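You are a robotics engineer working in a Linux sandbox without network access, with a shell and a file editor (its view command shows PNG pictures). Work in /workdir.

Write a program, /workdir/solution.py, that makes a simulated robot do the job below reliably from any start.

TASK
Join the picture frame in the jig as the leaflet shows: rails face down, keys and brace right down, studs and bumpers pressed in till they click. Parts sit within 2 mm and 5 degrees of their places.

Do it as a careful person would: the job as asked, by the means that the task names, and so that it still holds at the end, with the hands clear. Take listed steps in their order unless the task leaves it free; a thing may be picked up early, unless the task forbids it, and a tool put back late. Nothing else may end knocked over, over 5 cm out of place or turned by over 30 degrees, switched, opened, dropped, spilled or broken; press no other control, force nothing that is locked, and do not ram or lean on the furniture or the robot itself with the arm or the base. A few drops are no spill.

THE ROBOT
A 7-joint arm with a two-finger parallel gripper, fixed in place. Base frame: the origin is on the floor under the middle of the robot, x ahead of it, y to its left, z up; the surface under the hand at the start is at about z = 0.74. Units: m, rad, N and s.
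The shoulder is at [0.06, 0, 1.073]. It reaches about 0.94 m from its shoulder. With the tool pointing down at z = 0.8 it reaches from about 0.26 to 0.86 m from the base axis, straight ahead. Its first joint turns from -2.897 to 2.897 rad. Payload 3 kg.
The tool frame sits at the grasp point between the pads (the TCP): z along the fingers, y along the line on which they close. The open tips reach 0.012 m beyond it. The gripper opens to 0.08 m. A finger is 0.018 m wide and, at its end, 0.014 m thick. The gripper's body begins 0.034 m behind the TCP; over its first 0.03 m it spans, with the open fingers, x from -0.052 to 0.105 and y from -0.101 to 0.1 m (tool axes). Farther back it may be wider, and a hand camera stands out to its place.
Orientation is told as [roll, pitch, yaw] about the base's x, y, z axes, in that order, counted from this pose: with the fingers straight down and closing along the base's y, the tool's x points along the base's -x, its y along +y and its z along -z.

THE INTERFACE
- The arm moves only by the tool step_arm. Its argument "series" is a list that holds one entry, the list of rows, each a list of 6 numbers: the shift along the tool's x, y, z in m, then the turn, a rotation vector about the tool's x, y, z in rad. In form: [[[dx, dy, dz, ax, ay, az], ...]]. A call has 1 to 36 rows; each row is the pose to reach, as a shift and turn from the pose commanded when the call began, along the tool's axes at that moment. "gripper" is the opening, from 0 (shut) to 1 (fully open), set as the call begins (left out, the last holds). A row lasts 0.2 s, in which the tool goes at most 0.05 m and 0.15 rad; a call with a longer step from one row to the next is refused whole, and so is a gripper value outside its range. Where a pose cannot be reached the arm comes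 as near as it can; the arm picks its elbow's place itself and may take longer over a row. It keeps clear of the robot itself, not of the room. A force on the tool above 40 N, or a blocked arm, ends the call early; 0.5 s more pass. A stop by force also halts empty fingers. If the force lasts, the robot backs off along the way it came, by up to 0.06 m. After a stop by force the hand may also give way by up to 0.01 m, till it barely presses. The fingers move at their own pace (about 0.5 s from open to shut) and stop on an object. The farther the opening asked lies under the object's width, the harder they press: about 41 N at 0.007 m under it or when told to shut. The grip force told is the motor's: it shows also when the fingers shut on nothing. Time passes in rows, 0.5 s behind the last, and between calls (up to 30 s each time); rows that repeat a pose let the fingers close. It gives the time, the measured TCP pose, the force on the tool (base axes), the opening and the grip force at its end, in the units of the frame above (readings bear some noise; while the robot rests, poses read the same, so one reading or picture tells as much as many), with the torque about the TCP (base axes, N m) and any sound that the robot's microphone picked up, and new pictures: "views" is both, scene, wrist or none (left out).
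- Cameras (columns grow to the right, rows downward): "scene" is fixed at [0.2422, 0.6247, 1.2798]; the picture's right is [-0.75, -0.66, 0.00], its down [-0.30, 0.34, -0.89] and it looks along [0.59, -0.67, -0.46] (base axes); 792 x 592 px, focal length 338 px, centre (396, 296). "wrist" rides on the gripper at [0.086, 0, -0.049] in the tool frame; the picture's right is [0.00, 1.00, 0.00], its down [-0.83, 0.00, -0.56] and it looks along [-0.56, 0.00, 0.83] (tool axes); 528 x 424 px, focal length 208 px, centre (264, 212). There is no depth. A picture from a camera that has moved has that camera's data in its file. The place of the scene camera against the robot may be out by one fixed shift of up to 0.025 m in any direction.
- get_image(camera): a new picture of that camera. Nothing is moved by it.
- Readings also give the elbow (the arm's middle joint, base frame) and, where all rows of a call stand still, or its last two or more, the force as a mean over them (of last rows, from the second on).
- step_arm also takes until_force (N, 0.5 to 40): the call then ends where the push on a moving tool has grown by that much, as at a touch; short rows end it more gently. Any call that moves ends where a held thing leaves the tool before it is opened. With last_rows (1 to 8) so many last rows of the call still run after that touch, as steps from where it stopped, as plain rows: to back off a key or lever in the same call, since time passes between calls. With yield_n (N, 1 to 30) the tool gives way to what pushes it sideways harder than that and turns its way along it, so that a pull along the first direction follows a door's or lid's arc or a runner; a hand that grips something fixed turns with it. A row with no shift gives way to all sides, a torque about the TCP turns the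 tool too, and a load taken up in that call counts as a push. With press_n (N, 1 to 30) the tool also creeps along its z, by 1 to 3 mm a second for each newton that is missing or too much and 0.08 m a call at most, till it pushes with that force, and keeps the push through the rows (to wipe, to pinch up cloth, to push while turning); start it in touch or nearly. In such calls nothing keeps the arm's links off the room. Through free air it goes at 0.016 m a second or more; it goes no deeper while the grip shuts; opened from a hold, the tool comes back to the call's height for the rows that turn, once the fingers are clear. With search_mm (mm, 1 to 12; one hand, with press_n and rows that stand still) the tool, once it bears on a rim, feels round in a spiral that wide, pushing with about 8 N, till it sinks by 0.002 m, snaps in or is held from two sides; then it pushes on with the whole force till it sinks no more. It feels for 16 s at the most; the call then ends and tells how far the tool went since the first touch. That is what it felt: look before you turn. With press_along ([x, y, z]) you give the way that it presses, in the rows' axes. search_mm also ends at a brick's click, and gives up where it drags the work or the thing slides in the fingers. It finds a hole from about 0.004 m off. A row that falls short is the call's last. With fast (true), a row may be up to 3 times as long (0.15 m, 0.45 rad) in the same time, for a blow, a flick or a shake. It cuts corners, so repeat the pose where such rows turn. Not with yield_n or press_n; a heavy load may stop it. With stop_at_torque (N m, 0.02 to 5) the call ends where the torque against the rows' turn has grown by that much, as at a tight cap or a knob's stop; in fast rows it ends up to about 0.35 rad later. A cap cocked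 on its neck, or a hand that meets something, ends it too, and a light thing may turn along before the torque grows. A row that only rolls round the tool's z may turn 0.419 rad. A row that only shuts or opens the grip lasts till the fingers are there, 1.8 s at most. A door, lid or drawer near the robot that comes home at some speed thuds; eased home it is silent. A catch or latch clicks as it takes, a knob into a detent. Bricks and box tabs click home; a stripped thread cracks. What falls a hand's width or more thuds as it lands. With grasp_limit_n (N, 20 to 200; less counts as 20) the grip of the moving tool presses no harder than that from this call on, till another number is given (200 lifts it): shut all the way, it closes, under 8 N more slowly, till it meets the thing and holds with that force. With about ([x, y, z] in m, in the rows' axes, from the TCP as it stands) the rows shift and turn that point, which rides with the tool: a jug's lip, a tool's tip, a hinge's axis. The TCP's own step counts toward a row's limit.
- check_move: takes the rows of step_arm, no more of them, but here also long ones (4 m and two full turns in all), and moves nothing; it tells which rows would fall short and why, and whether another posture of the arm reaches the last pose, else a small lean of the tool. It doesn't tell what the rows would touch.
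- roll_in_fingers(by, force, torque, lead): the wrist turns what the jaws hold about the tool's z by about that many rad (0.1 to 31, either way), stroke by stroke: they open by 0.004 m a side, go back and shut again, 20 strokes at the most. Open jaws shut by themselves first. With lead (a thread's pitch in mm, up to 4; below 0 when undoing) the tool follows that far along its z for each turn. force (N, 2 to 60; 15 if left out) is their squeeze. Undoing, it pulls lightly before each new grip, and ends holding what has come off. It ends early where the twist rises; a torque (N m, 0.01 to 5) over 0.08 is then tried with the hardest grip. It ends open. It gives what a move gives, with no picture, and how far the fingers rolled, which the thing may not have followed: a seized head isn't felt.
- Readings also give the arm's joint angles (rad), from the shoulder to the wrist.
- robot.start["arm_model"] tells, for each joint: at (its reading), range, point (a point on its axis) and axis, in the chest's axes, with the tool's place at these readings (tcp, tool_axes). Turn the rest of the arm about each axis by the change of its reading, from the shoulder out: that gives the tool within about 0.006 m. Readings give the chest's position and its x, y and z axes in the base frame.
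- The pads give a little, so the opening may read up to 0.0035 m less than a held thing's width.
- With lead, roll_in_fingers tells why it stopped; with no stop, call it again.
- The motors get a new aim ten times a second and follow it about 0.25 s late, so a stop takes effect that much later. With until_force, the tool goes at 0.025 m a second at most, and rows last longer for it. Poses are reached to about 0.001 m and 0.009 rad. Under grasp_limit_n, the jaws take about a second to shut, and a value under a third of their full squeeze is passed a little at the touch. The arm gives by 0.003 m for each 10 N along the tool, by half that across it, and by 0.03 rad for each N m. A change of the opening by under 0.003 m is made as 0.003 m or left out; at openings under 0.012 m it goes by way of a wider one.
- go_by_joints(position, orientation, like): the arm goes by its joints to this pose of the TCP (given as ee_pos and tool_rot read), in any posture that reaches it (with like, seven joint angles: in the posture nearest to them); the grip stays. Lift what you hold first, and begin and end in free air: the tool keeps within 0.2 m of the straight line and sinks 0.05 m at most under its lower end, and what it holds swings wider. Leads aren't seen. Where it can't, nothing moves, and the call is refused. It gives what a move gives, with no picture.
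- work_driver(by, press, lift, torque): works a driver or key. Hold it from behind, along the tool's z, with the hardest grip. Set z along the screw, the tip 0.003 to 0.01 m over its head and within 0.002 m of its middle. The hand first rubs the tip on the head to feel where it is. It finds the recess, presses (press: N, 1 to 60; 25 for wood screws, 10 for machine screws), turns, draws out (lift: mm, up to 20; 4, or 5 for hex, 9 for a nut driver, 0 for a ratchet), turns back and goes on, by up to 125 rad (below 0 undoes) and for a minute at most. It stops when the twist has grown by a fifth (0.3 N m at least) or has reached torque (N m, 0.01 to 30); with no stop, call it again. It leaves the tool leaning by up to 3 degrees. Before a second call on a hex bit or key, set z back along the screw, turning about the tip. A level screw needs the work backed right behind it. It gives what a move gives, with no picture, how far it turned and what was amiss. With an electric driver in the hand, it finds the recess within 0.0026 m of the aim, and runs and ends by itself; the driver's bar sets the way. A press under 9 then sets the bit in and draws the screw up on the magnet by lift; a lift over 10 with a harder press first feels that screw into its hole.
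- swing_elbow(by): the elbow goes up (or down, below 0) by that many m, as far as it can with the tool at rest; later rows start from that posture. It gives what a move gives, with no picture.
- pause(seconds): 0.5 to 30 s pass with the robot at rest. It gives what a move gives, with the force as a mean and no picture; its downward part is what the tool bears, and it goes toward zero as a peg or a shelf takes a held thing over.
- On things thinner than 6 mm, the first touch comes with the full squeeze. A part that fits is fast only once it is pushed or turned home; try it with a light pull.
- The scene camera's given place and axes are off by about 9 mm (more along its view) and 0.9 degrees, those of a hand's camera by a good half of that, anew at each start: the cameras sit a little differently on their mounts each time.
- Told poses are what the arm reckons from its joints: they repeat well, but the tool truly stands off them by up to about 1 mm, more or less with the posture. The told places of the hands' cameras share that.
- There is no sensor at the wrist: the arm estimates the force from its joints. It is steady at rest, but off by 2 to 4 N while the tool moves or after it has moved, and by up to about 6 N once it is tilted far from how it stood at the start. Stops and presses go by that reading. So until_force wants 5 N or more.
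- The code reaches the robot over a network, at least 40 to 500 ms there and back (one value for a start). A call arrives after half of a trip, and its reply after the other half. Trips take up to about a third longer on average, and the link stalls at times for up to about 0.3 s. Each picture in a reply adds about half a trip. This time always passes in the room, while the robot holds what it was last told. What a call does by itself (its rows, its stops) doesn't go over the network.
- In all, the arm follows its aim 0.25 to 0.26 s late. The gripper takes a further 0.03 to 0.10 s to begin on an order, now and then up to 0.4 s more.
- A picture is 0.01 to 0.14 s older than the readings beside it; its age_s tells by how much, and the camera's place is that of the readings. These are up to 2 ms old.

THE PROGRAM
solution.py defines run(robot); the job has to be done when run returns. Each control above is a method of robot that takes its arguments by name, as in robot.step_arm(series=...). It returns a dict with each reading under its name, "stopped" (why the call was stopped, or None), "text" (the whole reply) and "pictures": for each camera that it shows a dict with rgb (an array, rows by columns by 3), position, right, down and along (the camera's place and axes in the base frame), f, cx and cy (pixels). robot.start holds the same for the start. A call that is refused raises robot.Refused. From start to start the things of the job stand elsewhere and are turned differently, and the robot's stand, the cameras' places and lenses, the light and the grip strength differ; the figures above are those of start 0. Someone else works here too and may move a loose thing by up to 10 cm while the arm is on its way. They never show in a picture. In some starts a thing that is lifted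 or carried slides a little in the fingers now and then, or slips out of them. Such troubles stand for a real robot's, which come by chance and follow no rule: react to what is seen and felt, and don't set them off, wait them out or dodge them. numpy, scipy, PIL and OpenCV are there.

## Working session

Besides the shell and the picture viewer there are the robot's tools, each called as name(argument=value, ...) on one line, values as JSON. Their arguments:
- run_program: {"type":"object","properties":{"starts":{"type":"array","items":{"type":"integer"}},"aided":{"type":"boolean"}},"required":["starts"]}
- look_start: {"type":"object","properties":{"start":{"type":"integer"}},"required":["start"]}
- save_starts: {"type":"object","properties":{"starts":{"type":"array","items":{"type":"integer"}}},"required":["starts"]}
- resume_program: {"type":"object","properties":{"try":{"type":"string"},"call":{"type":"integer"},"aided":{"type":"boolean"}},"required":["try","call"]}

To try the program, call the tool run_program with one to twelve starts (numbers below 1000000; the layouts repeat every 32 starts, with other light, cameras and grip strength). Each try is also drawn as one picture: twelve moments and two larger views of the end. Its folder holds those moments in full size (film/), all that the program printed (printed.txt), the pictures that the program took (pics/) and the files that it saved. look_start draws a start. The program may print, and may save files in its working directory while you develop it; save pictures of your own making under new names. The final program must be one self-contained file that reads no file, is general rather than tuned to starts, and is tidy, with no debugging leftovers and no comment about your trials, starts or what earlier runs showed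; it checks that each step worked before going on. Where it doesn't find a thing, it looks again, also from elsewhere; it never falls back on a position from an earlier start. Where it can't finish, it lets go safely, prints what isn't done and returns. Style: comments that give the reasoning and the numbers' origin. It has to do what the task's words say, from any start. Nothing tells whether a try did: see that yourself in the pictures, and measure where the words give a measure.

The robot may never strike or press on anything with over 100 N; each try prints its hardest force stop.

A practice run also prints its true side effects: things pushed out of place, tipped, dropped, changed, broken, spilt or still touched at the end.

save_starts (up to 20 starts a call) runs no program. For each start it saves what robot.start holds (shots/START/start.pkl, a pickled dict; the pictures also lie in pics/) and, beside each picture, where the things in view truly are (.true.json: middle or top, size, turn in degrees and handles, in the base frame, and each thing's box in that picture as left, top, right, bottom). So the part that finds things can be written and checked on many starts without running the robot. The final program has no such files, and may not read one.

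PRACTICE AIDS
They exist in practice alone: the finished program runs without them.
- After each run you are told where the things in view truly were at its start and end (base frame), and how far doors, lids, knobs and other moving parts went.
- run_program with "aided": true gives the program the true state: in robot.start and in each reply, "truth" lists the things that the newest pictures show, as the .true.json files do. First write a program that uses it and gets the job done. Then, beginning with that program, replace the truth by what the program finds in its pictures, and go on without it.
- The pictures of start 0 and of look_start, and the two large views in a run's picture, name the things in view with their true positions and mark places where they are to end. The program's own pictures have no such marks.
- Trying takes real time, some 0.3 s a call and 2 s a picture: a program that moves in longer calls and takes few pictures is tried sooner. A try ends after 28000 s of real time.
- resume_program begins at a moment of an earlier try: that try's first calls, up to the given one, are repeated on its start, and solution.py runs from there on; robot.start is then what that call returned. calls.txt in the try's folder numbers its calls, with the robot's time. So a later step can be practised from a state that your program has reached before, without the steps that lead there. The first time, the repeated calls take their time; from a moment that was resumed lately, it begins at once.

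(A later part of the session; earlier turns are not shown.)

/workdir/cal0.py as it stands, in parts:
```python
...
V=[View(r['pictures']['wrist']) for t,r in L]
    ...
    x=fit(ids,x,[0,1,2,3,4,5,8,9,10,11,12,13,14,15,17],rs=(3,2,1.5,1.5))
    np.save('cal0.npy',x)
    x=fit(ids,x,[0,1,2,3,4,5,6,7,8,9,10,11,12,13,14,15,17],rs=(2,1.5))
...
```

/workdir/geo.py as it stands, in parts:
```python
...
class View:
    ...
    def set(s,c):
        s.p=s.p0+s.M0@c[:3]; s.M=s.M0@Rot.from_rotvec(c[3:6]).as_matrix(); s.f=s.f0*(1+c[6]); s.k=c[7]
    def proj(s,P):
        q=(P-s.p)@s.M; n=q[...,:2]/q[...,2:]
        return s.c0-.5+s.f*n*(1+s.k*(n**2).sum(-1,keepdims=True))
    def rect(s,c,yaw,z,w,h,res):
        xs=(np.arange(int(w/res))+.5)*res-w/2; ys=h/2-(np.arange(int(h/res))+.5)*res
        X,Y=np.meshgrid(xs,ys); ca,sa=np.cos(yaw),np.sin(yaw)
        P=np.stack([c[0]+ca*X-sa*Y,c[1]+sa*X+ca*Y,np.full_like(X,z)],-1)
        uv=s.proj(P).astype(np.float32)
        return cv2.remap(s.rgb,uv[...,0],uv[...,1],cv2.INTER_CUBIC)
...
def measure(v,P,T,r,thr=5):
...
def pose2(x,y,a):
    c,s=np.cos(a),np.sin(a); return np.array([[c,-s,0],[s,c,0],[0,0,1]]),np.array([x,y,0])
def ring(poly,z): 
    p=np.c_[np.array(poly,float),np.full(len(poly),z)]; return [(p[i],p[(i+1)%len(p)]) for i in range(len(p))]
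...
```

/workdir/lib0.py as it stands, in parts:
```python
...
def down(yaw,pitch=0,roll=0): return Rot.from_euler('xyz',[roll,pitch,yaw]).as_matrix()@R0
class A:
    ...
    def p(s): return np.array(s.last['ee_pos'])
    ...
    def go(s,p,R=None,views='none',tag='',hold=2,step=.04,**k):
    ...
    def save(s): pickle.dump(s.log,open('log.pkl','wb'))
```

View /tmp/a.png

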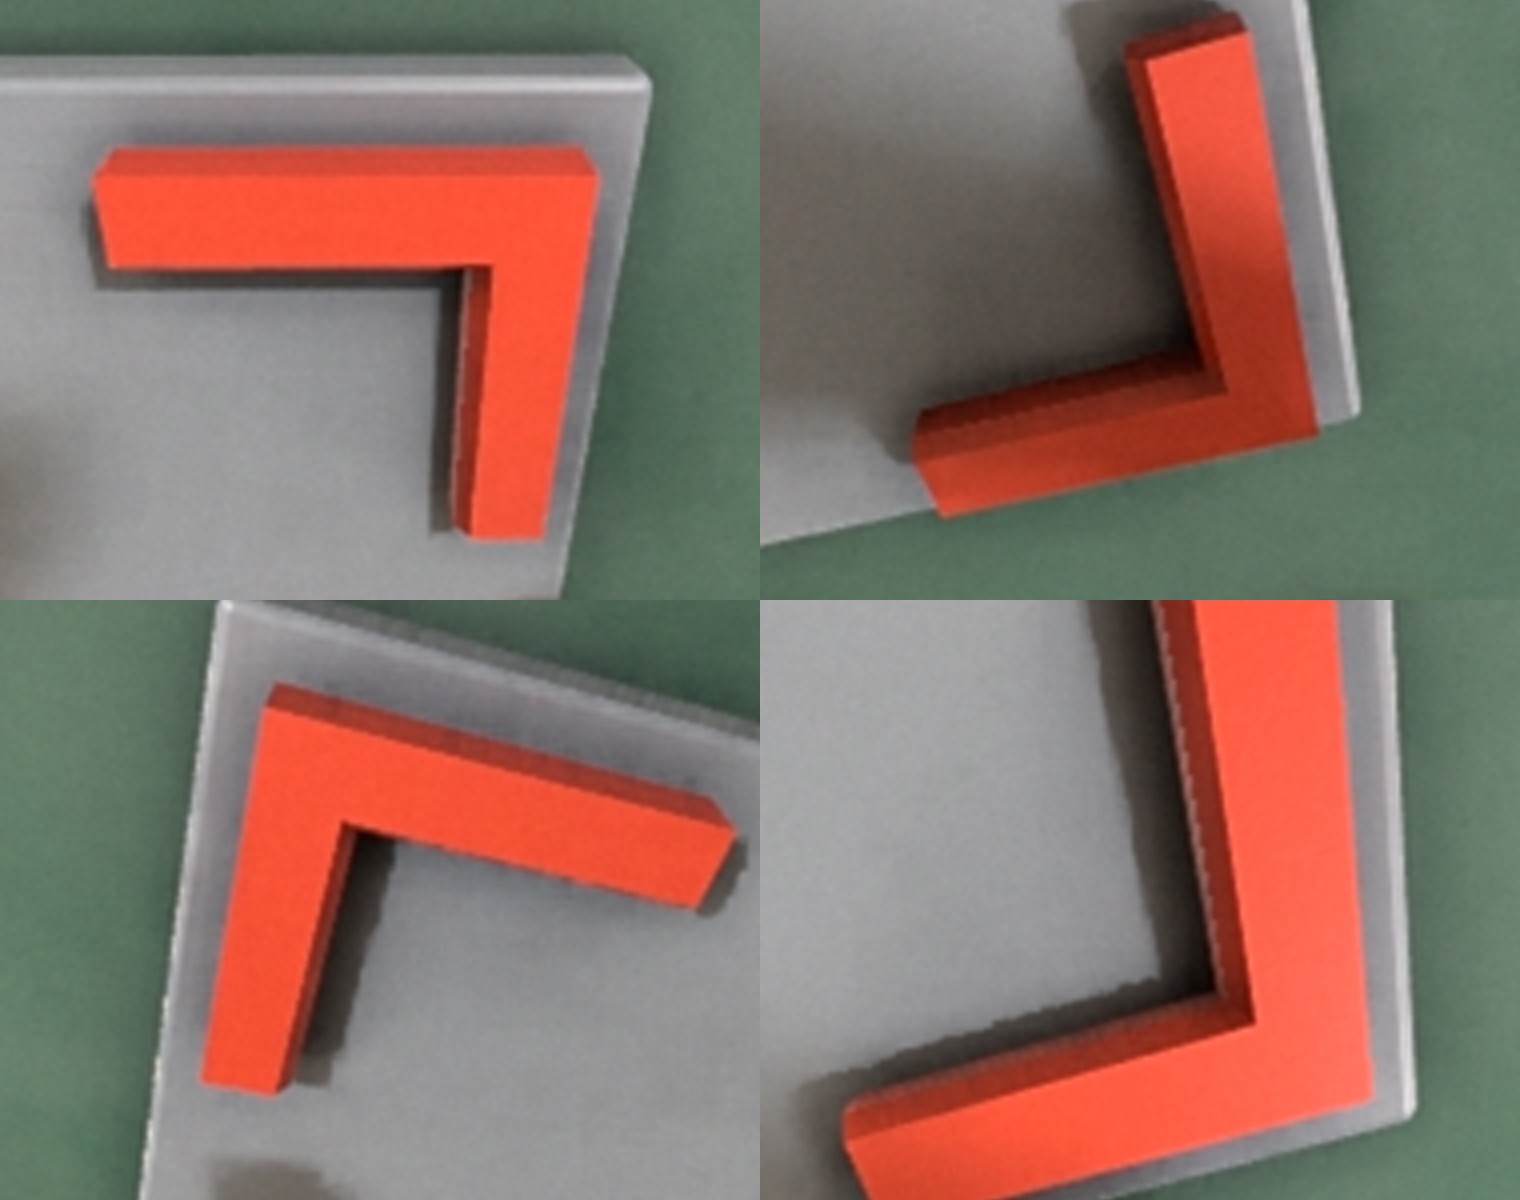

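```bash
cd /workdir; cat > /tmp/v.py <<'E'
import sys; sys.path.insert(0,'.')
from cal0 import *
x=np.load('cal0.npy')
for v in V: v.set(x[:8])
def R(i,c,yaw,z,w=.05,h=.04,res=.0001):
    a=cv2.convertScaleAbs(V[i].rect(c,np.radians(yaw),z,w,h,res)[...,::-1].copy(),alpha=1.4)
    H,W=a.shape[:2]; st=int(round(.005/res))
    for u in range((W//2)%st,W,st):
        for vv in range((H//2)%st,H,st): cv2.circle(a,(u,vv),3 if (u==W//2 and vv==H//2) else 1,(255,255,0),-1)
    cv2.putText(a,str(i),(3,14),0,.5,(0,255,255),1)
    return a
ims=[R(27,[.675-.095,.296],0,.770),R(29,[.675-.095,.296],0,.770),R(33,[.675,.296],0,.770),
R(56,[.56,-.415],-90,.775),R(55,[.61,-.415],-90,.775),R(59,[.757-.055*.951,-.314+.055*.309],-18,.763),
R(51,[.586,-.345],29,.757),R(53,[.586,-.345],29,.757),R(39,[.699-.055*.970,.373+.055*.242],-14,.770)]
cv2.imwrite('/tmp/a.png',np.vstack([np.hstack(ims[k:k+3]) for k in (0,3,6)]))
E
python3 /tmp/v.py
```

```text
(no output)
```

View /tmp/a.png

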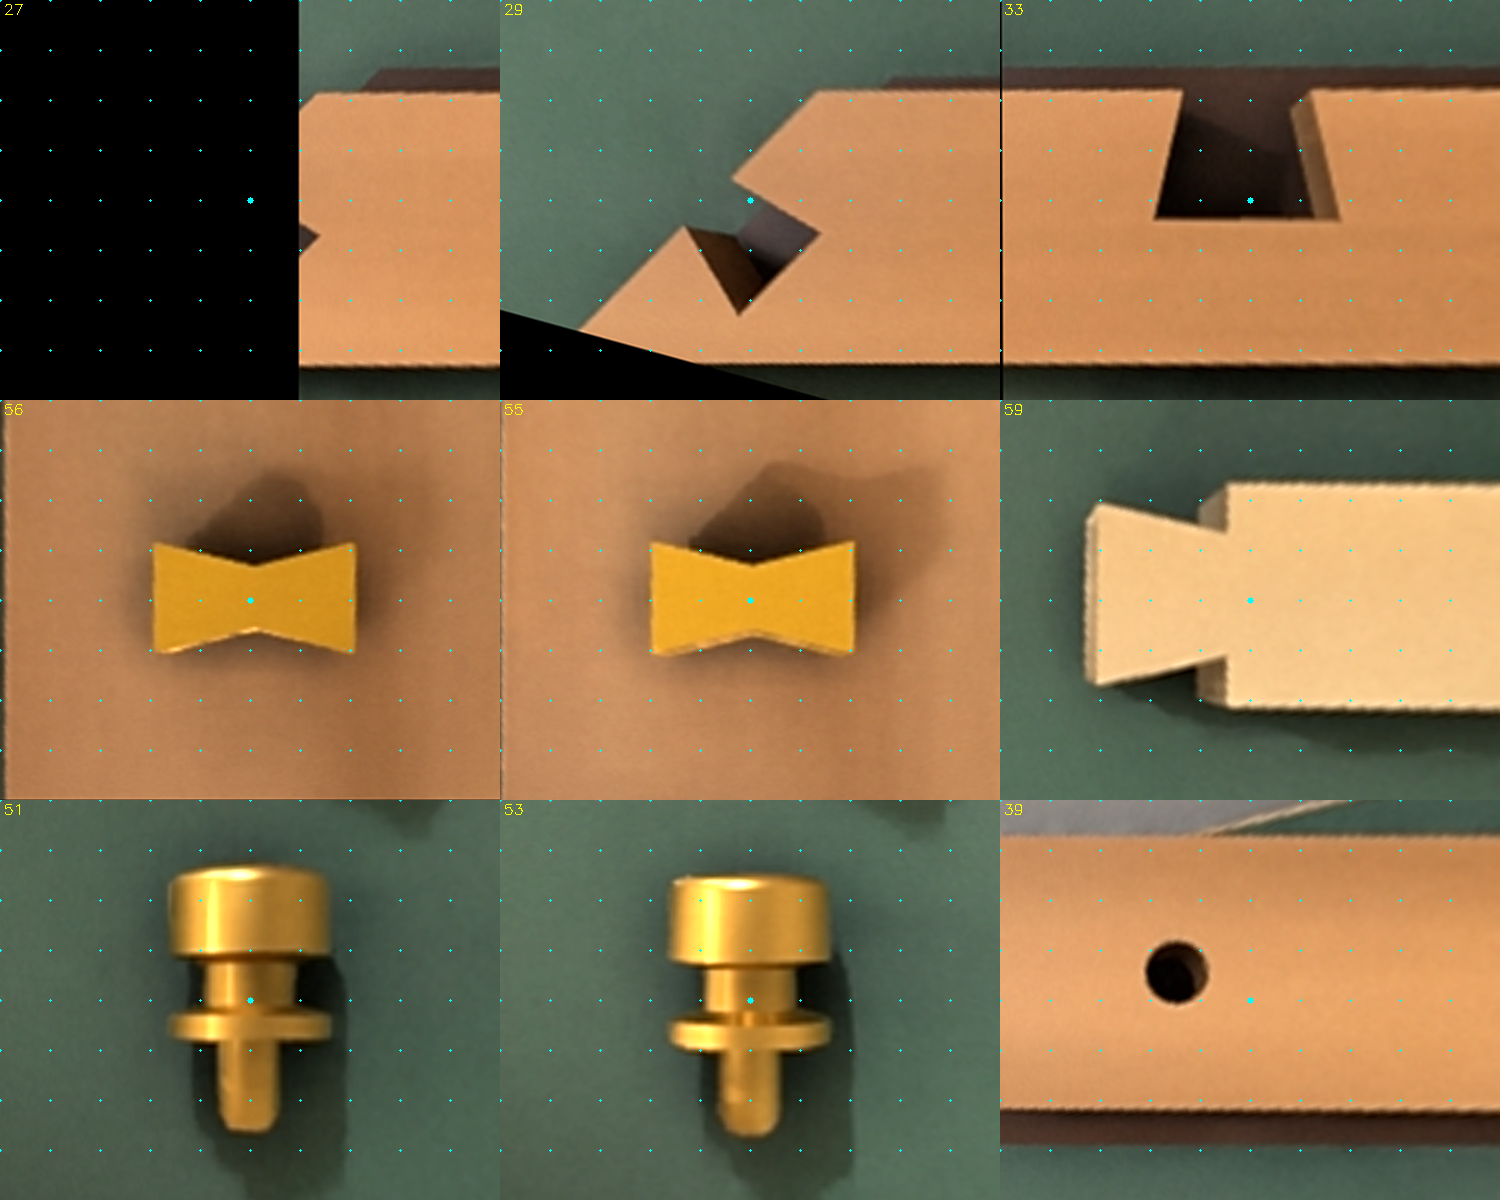

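```bash
cd /workdir; cat > fitgeo.py <<'E'
from geo import *
np.set_printoptions(suppress=True,linewidth=200)
L=pickle.load(open('data0.pkl','rb'))
V=[View(r['pictures']['wrist']) for t,r in L]
x=np.load('cal0.npy')
for v in V: v.set(x[:8])
def gfit(model,x0,ids,names,rs=(4,2,1.5,1.5),h=.012,use_front=False):
    x=np.array(x0,float)
    for r in rs:
        obs=[]
        for i in ids:
            v=V[i]
            for e,(A,B) in enumerate(model(x)):
                lp=np.linalg.norm(A-B); k=int(np.clip(lp/.002,2,30))
                s=(np.arange(k)+1)/(k+1); P=A+s[:,None]*(B-A); T=np.tile((B-A)/lp,(k,1))
                nrm=np.cross(T[0],[0,0,1]); front=(v.p-P)@nrm>0
                m,n,ok,st=measure(v,P,T,r,thr=8)
                side=np.abs(((v.proj(P-[0,0,h])-v.proj(P))*n).sum(1))
                ok&=~front|(side>4)
                ok&=np.linalg.norm(P-v.p,axis=1)<.14
                out=np.sign(((v.proj(P+1e-3*nrm)-v.proj(P))*n).sum(1))
                for j in np.where(ok)[0]: obs.append((i,e,s[j],*m[j],*(n[j]*out[j]),front[j]))
        O=np.array(obs)
        def res(y):
            E=np.array(model(y))[O[:,1].astype(int)]; P=E[:,0]+O[:,2:3]*(E[:,1]-E[:,0]); r_=np.zeros(len(O))
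            for i in ids:
                k=O[:,0]==i; r_[k]=((O[k,3:5]-V[i].proj(P[k]))*O[k,5:7]).sum(1)-.15
            return np.r_[r_,(y-x0)*.05]
        sol=least_squares(res,x,loss='soft_l1',f_scale=.3); x=sol.x
    print(len(O),'rms %.2f'%(np.median(abs(sol.fun))*1.48),' '.join('%s=%.2f'%(n,v) for n,v in zip(names.split(),x)))
    return x
def place(poly,p):
    R,t=pose2(p[0]/1e3,p[1]/1e3,np.radians(p[2])); return [(R@A+t,R@B+t) for A,B in ring(np.array(poly)/1e3,p[3]/1e3)]
def rail(p,long=True):
    a,w,m,nk,wd,dp,bn,bw,bd=p[4:13]
    d=np.array([-1,1])/2**.5; n=np.array([-1,-1])/2**.5; c=np.array([a-m,-13.5+m])
    right=[(a,-13.5),c-d*nk/2,c-d*wd/2+n*dp,c+d*wd/2+n*dp,c+d*nk/2,(a-w,w-13.5)]
    if long: right+=[(bn/2,w-13.5),(bw/2,w-13.5-bd)]
    right=np.array(right); return place(np.vstack([right,(right*[-1,1])[::-1]]),p)
nm='x y yaw z a w m neck wide depth bneck bwide bdepth'
gfit(rail,[675,293.5,0,770,115,27,16,7,11.6,10.3,13,18.6,13],list(range(27,39)),nm)
gfit(lambda p:rail(p,False),[725,-226.5,0,770,85,27,16,7,11.6,10.3,13,18.6,13],[63,64,65,66,59,60,61,62],nm)
def key(p):
    l,w,n=p[4:7]/2; return place([(l,-w),(l,w),(0,n),(-l,w),(-l,-w),(0,-n)],p)
gfit(key,[560,-415,-90,775,20,11,6.4],[55,56,57,58,49,50],'x y yaw z l w n')
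gfit(key,[610,-415,-90,775,20,11,6.4],[55,56,57,58],'x y yaw z l w n')
def brace(p):
    l,w,s,n,t=p[4:9]/2; r=np.array([(s,-w),(s,-n),(l,-t),(l,t),(s,n),(s,w)]); return place(np.vstack([r,-r]),p)
gfit(brace,[757,-314,-18,763,141,22,115.4,12.4,18],[59,60,61,62,63,64],'x y yaw z l w s n t')
def block(p):
    l,w=p[4:6]/2; return place([(l,-w),(l,w),(-l,w),(-l,-w)],p)
gfit(block,[565,210,-90,763,90,36],[43,44,45,46,47,48,21,22],'x y yaw z l w',rs=(12,8,4,2))
gfit(block,[565,-265,-90,763,90,36],[49,50,51,52,53,54],'x y yaw z l w',rs=(12,8,4,2))
gfit(block,[635,-415,0,761,190,50],[55,56,57,58,49,50],'x y yaw z l w',rs=(12,8,4,2))
E
python3 fitgeo.py;  cat > /tmp/v.py <<'E'
import sys; sys.path.insert(0,'.')
from cal0 import *
x=np.load('cal0.npy')
for v in V: v.set(x[:8])
def C(i,P,w=50,h=40,sc=5):
    c=V[i].proj(np.array(P)); a=cv2.getRectSubPix(V[i].rgb[...,::-1].copy(),(2*w,2*h),tuple(map(float,c)))
    a=cv2.convertScaleAbs(cv2.resize(a,None,fx=sc,fy=sc,interpolation=cv2.INTER_CUBIC),alpha=1.4)
    cv2.putText(a,str(i),(3,14),0,.5,(0,255,255),1); return a
ims=[C(56,[.66,-.415,.768]),C(56,[.61,-.415,.768]),C(58,[.61,-.415,.768]),C(43,[.511,.253,.759]),C(44,[.511,.253,.759]),C(45,[.493,.129,.75]),C(36,[.675,.3,.76]),C(38,[.675,.3,.76]),C(62,[.70,-.295,.756])]
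cv2.imwrite('/tmp/a.png',np.vstack([np.hstack(ims[k:k+3]) for k in (0,3,6)]))
E
python3 /tmp/v.py
```

```text
1184 rms 0.31 x=674.64 y=293.15 yaw=0.05 z=770.62 a=114.79 w=27.02 m=16.03 neck=6.56 wide=11.58 depth=10.20 bneck=12.82 bwide=18.62 bdepth=12.79
395 rms 0.27 x=725.09 y=-226.80 yaw=0.06 z=770.41 a=85.01 w=27.04 m=15.99 neck=6.53 wide=11.75 depth=10.34 bneck=13.00 bwide=18.60 bdepth=13.00
108 rms 0.21 x=560.17 y=-415.47 yaw=-90.01 z=775.30 l=20.01 w=11.09 n=6.15
100 rms 0.18 x=610.18 y=-415.42 yaw=-90.02 z=775.27 l=20.02 w=11.15 n=6.26
264 rms 0.47 x=757.08 y=-314.33 yaw=-18.58 z=763.39 l=141.14 w=22.18 s=115.17 n=12.09 t=18.32
446 rms 0.34 x=564.78 y=209.62 yaw=-89.98 z=762.86 l=89.88 w=35.94
222 rms 0.35 x=565.03 y=-264.85 yaw=-90.06 z=763.30 l=90.51 w=35.84
253 rms 0.26 x=631.14 y=-415.38 yaw=0.05 z=760.97 l=191.65 w=59.68
```

View /tmp/a.png

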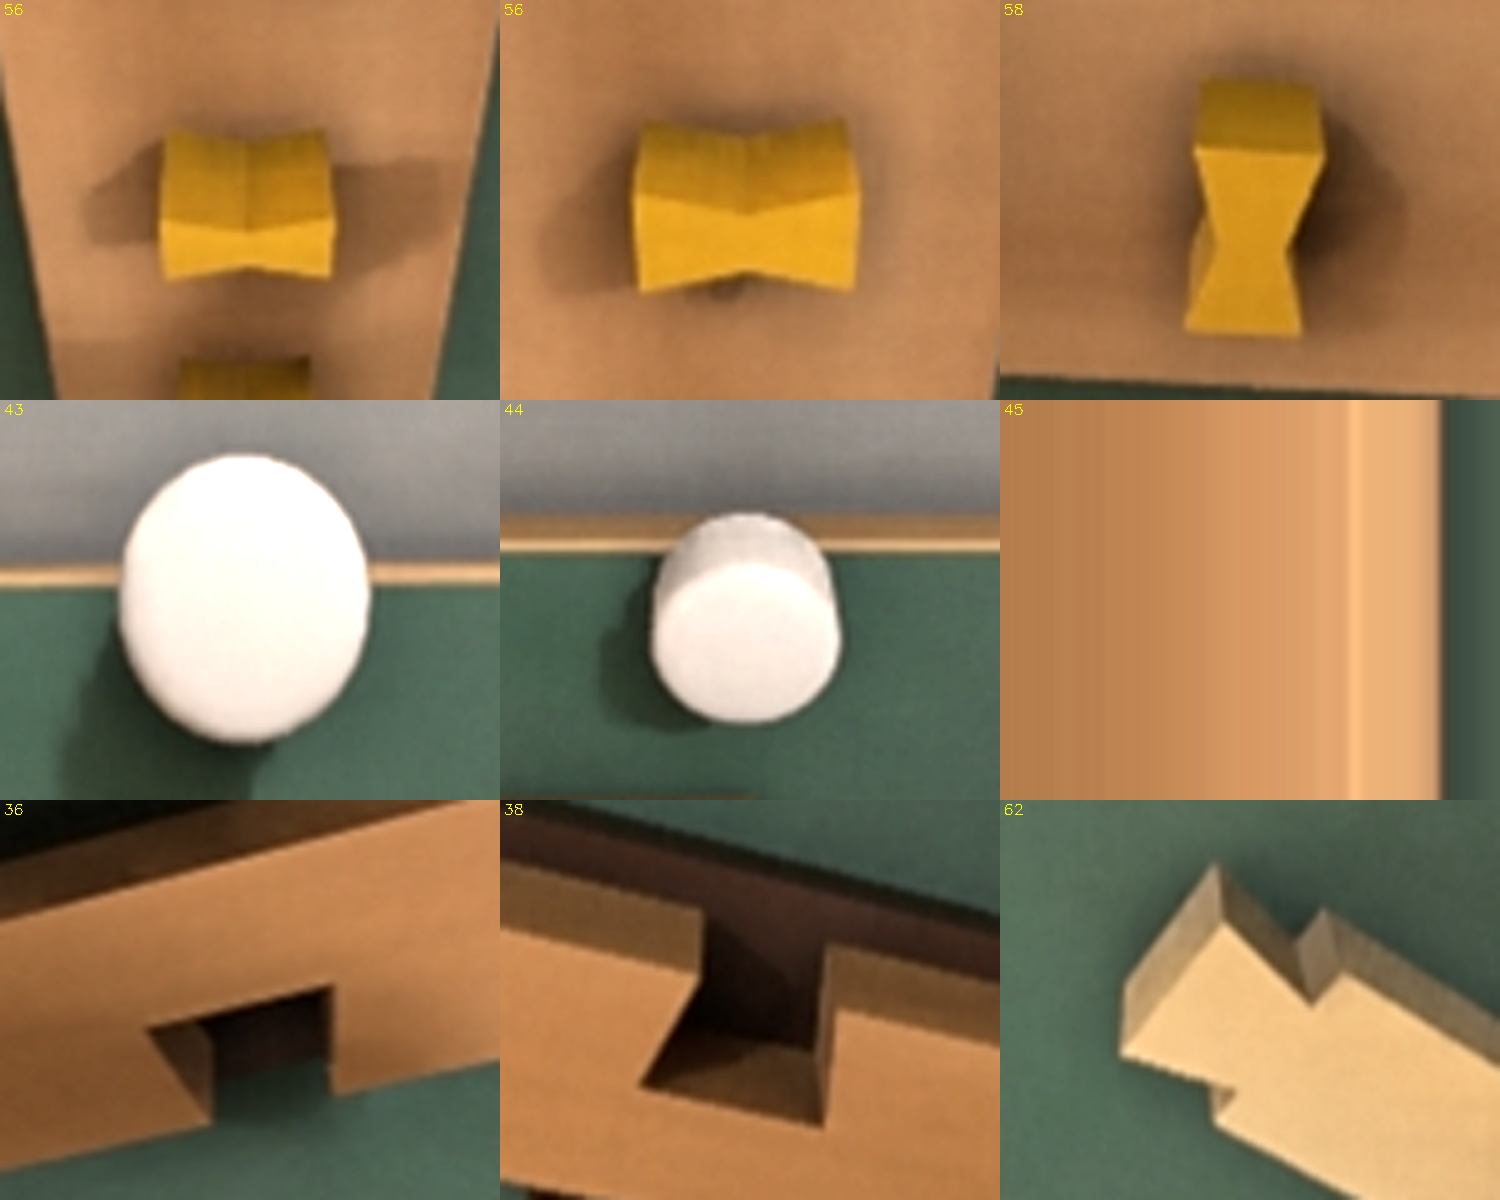

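```bash
cd /workdir; cat > explore.py <<'E'
def run(robot):
    a=A(robot)
    az=np.arctan2(a.p[1],a.p[0]-.06)
    T={}
    def upd(r):
        for t in r['truth']: T.setdefault(t['name'],[])
        for n in T:
            l=[t for t in r['truth'] if t['name']==n]
            if l: T[n]=l
    upd(robot.start)
    b=T['green work board'][0]; yaw=np.radians(b['yaw']+90); c=np.array(b['centre']); ex=np.array([np.sin(yaw),-np.cos(yaw),0]); ey=np.array([np.cos(yaw),np.sin(yaw),0])
    J=c-.02*ey; J[2]=0
    def W(x,y,z): return J+x*ex+y*ey+[0,0,z]
    def rel(r,name):
        l=[t for t in r['truth'] if t['name']==name]
        if not l: print('   not seen'); return
        t=min(l,key=lambda t:np.linalg.norm(np.array(t['centre'])-a.p))
        print('   REL',name,np.round(a.R.T@(np.array(t['centre'])-a.p)*1e3),t['yaw'],t['tilt'],t['centre'])
    for name,xy,z,w in (('short rail',(.2,.05),.774,.05),('dovetail key',(.385,-.09),.781,.035),('dovetail key',(.385,-.04),.781,.035),('plain rail',(-.32,0),.774,.042)):
        upd(a.go(W(*xy,.9),down(yaw),views='wrist',gripper=w/.08))
        t=min(T[name],key=lambda t:np.linalg.norm(np.array(t['centre'])-W(*xy,.77)))
        y=np.radians(t['yaw'])+(np.pi/2 if 'key' in name else 0); y=yaw+(y-yaw+np.pi/2)%np.pi-np.pi/2
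        r=a.go([*t['centre'][:2],.81],down(y),views='wrist'); rel(r,name)
        a.go([*t['centre'][:2],z],down(y),until_force=10)
        r=a.go([*t['centre'][:2],z],down(y),gripper=0,hold=4,views='wrist',tag='grip'); rel(r,name)
        r=a.go([*t['centre'][:2],.81],down(y),views='wrist',tag='lift'); rel(r,name)
        r=a.go(W(0,0,.81),down(yaw),views='wrist',tag='carry'); rel(r,name)
        r=a.go(W(0,0,.81),down(yaw+1.5),views='wrist',tag='turn'); rel(r,name)
        r=a.go([*t['centre'][:2],.81],down(y),views='wrist',tag='back'); rel(r,name)
        r=a.go([*t['centre'][:2],z-.004],down(y),until_force=6,tag='down'); print(r['text'])
        r=a.go(a.p,down(y),gripper=w/.08)
        r=a.go([*t['centre'][:2],.82],down(y),views='wrist',tag='left'); rel(r,name)
    a.go(W(0,0,.80),down(yaw),gripper=0)
    for d in ([.0001,0,0,0,0,0],)*8+([0,.0002,0,0,0,0],)*5+([0,0,0,0,0,.002],)*5+([0,0,0,0,0,0],)*3:
        r=robot.step_arm(series=[[d]]); print(d,r['ee_pos'],r['tool_rot'],r['contact_force'])
    a.last=r
    r=a.go(W(0,0,.76),down(yaw),until_force=6); print(r['text'])
    for d in ([0,0,0,0,0,0],)*2+([0,0,.001,0,0,0],)*4+([0,0,-.001,0,0,0],)*7:
        r=robot.step_arm(series=[[d,d,d]]); print(d,r['ee_pos'],r['tool_rot'],r['contact_force'])
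    print(r['text'])
    print(robot.check_move(series=[[[-.3,0,-.05,0,0,0],[0,0,-.05,0,0,-4.]]]))
    a.last=r; a.go(W(0,0,.85))
    a.save()
E
cat lib0.py explore.py > solution.py
```

```text
(no output)
```

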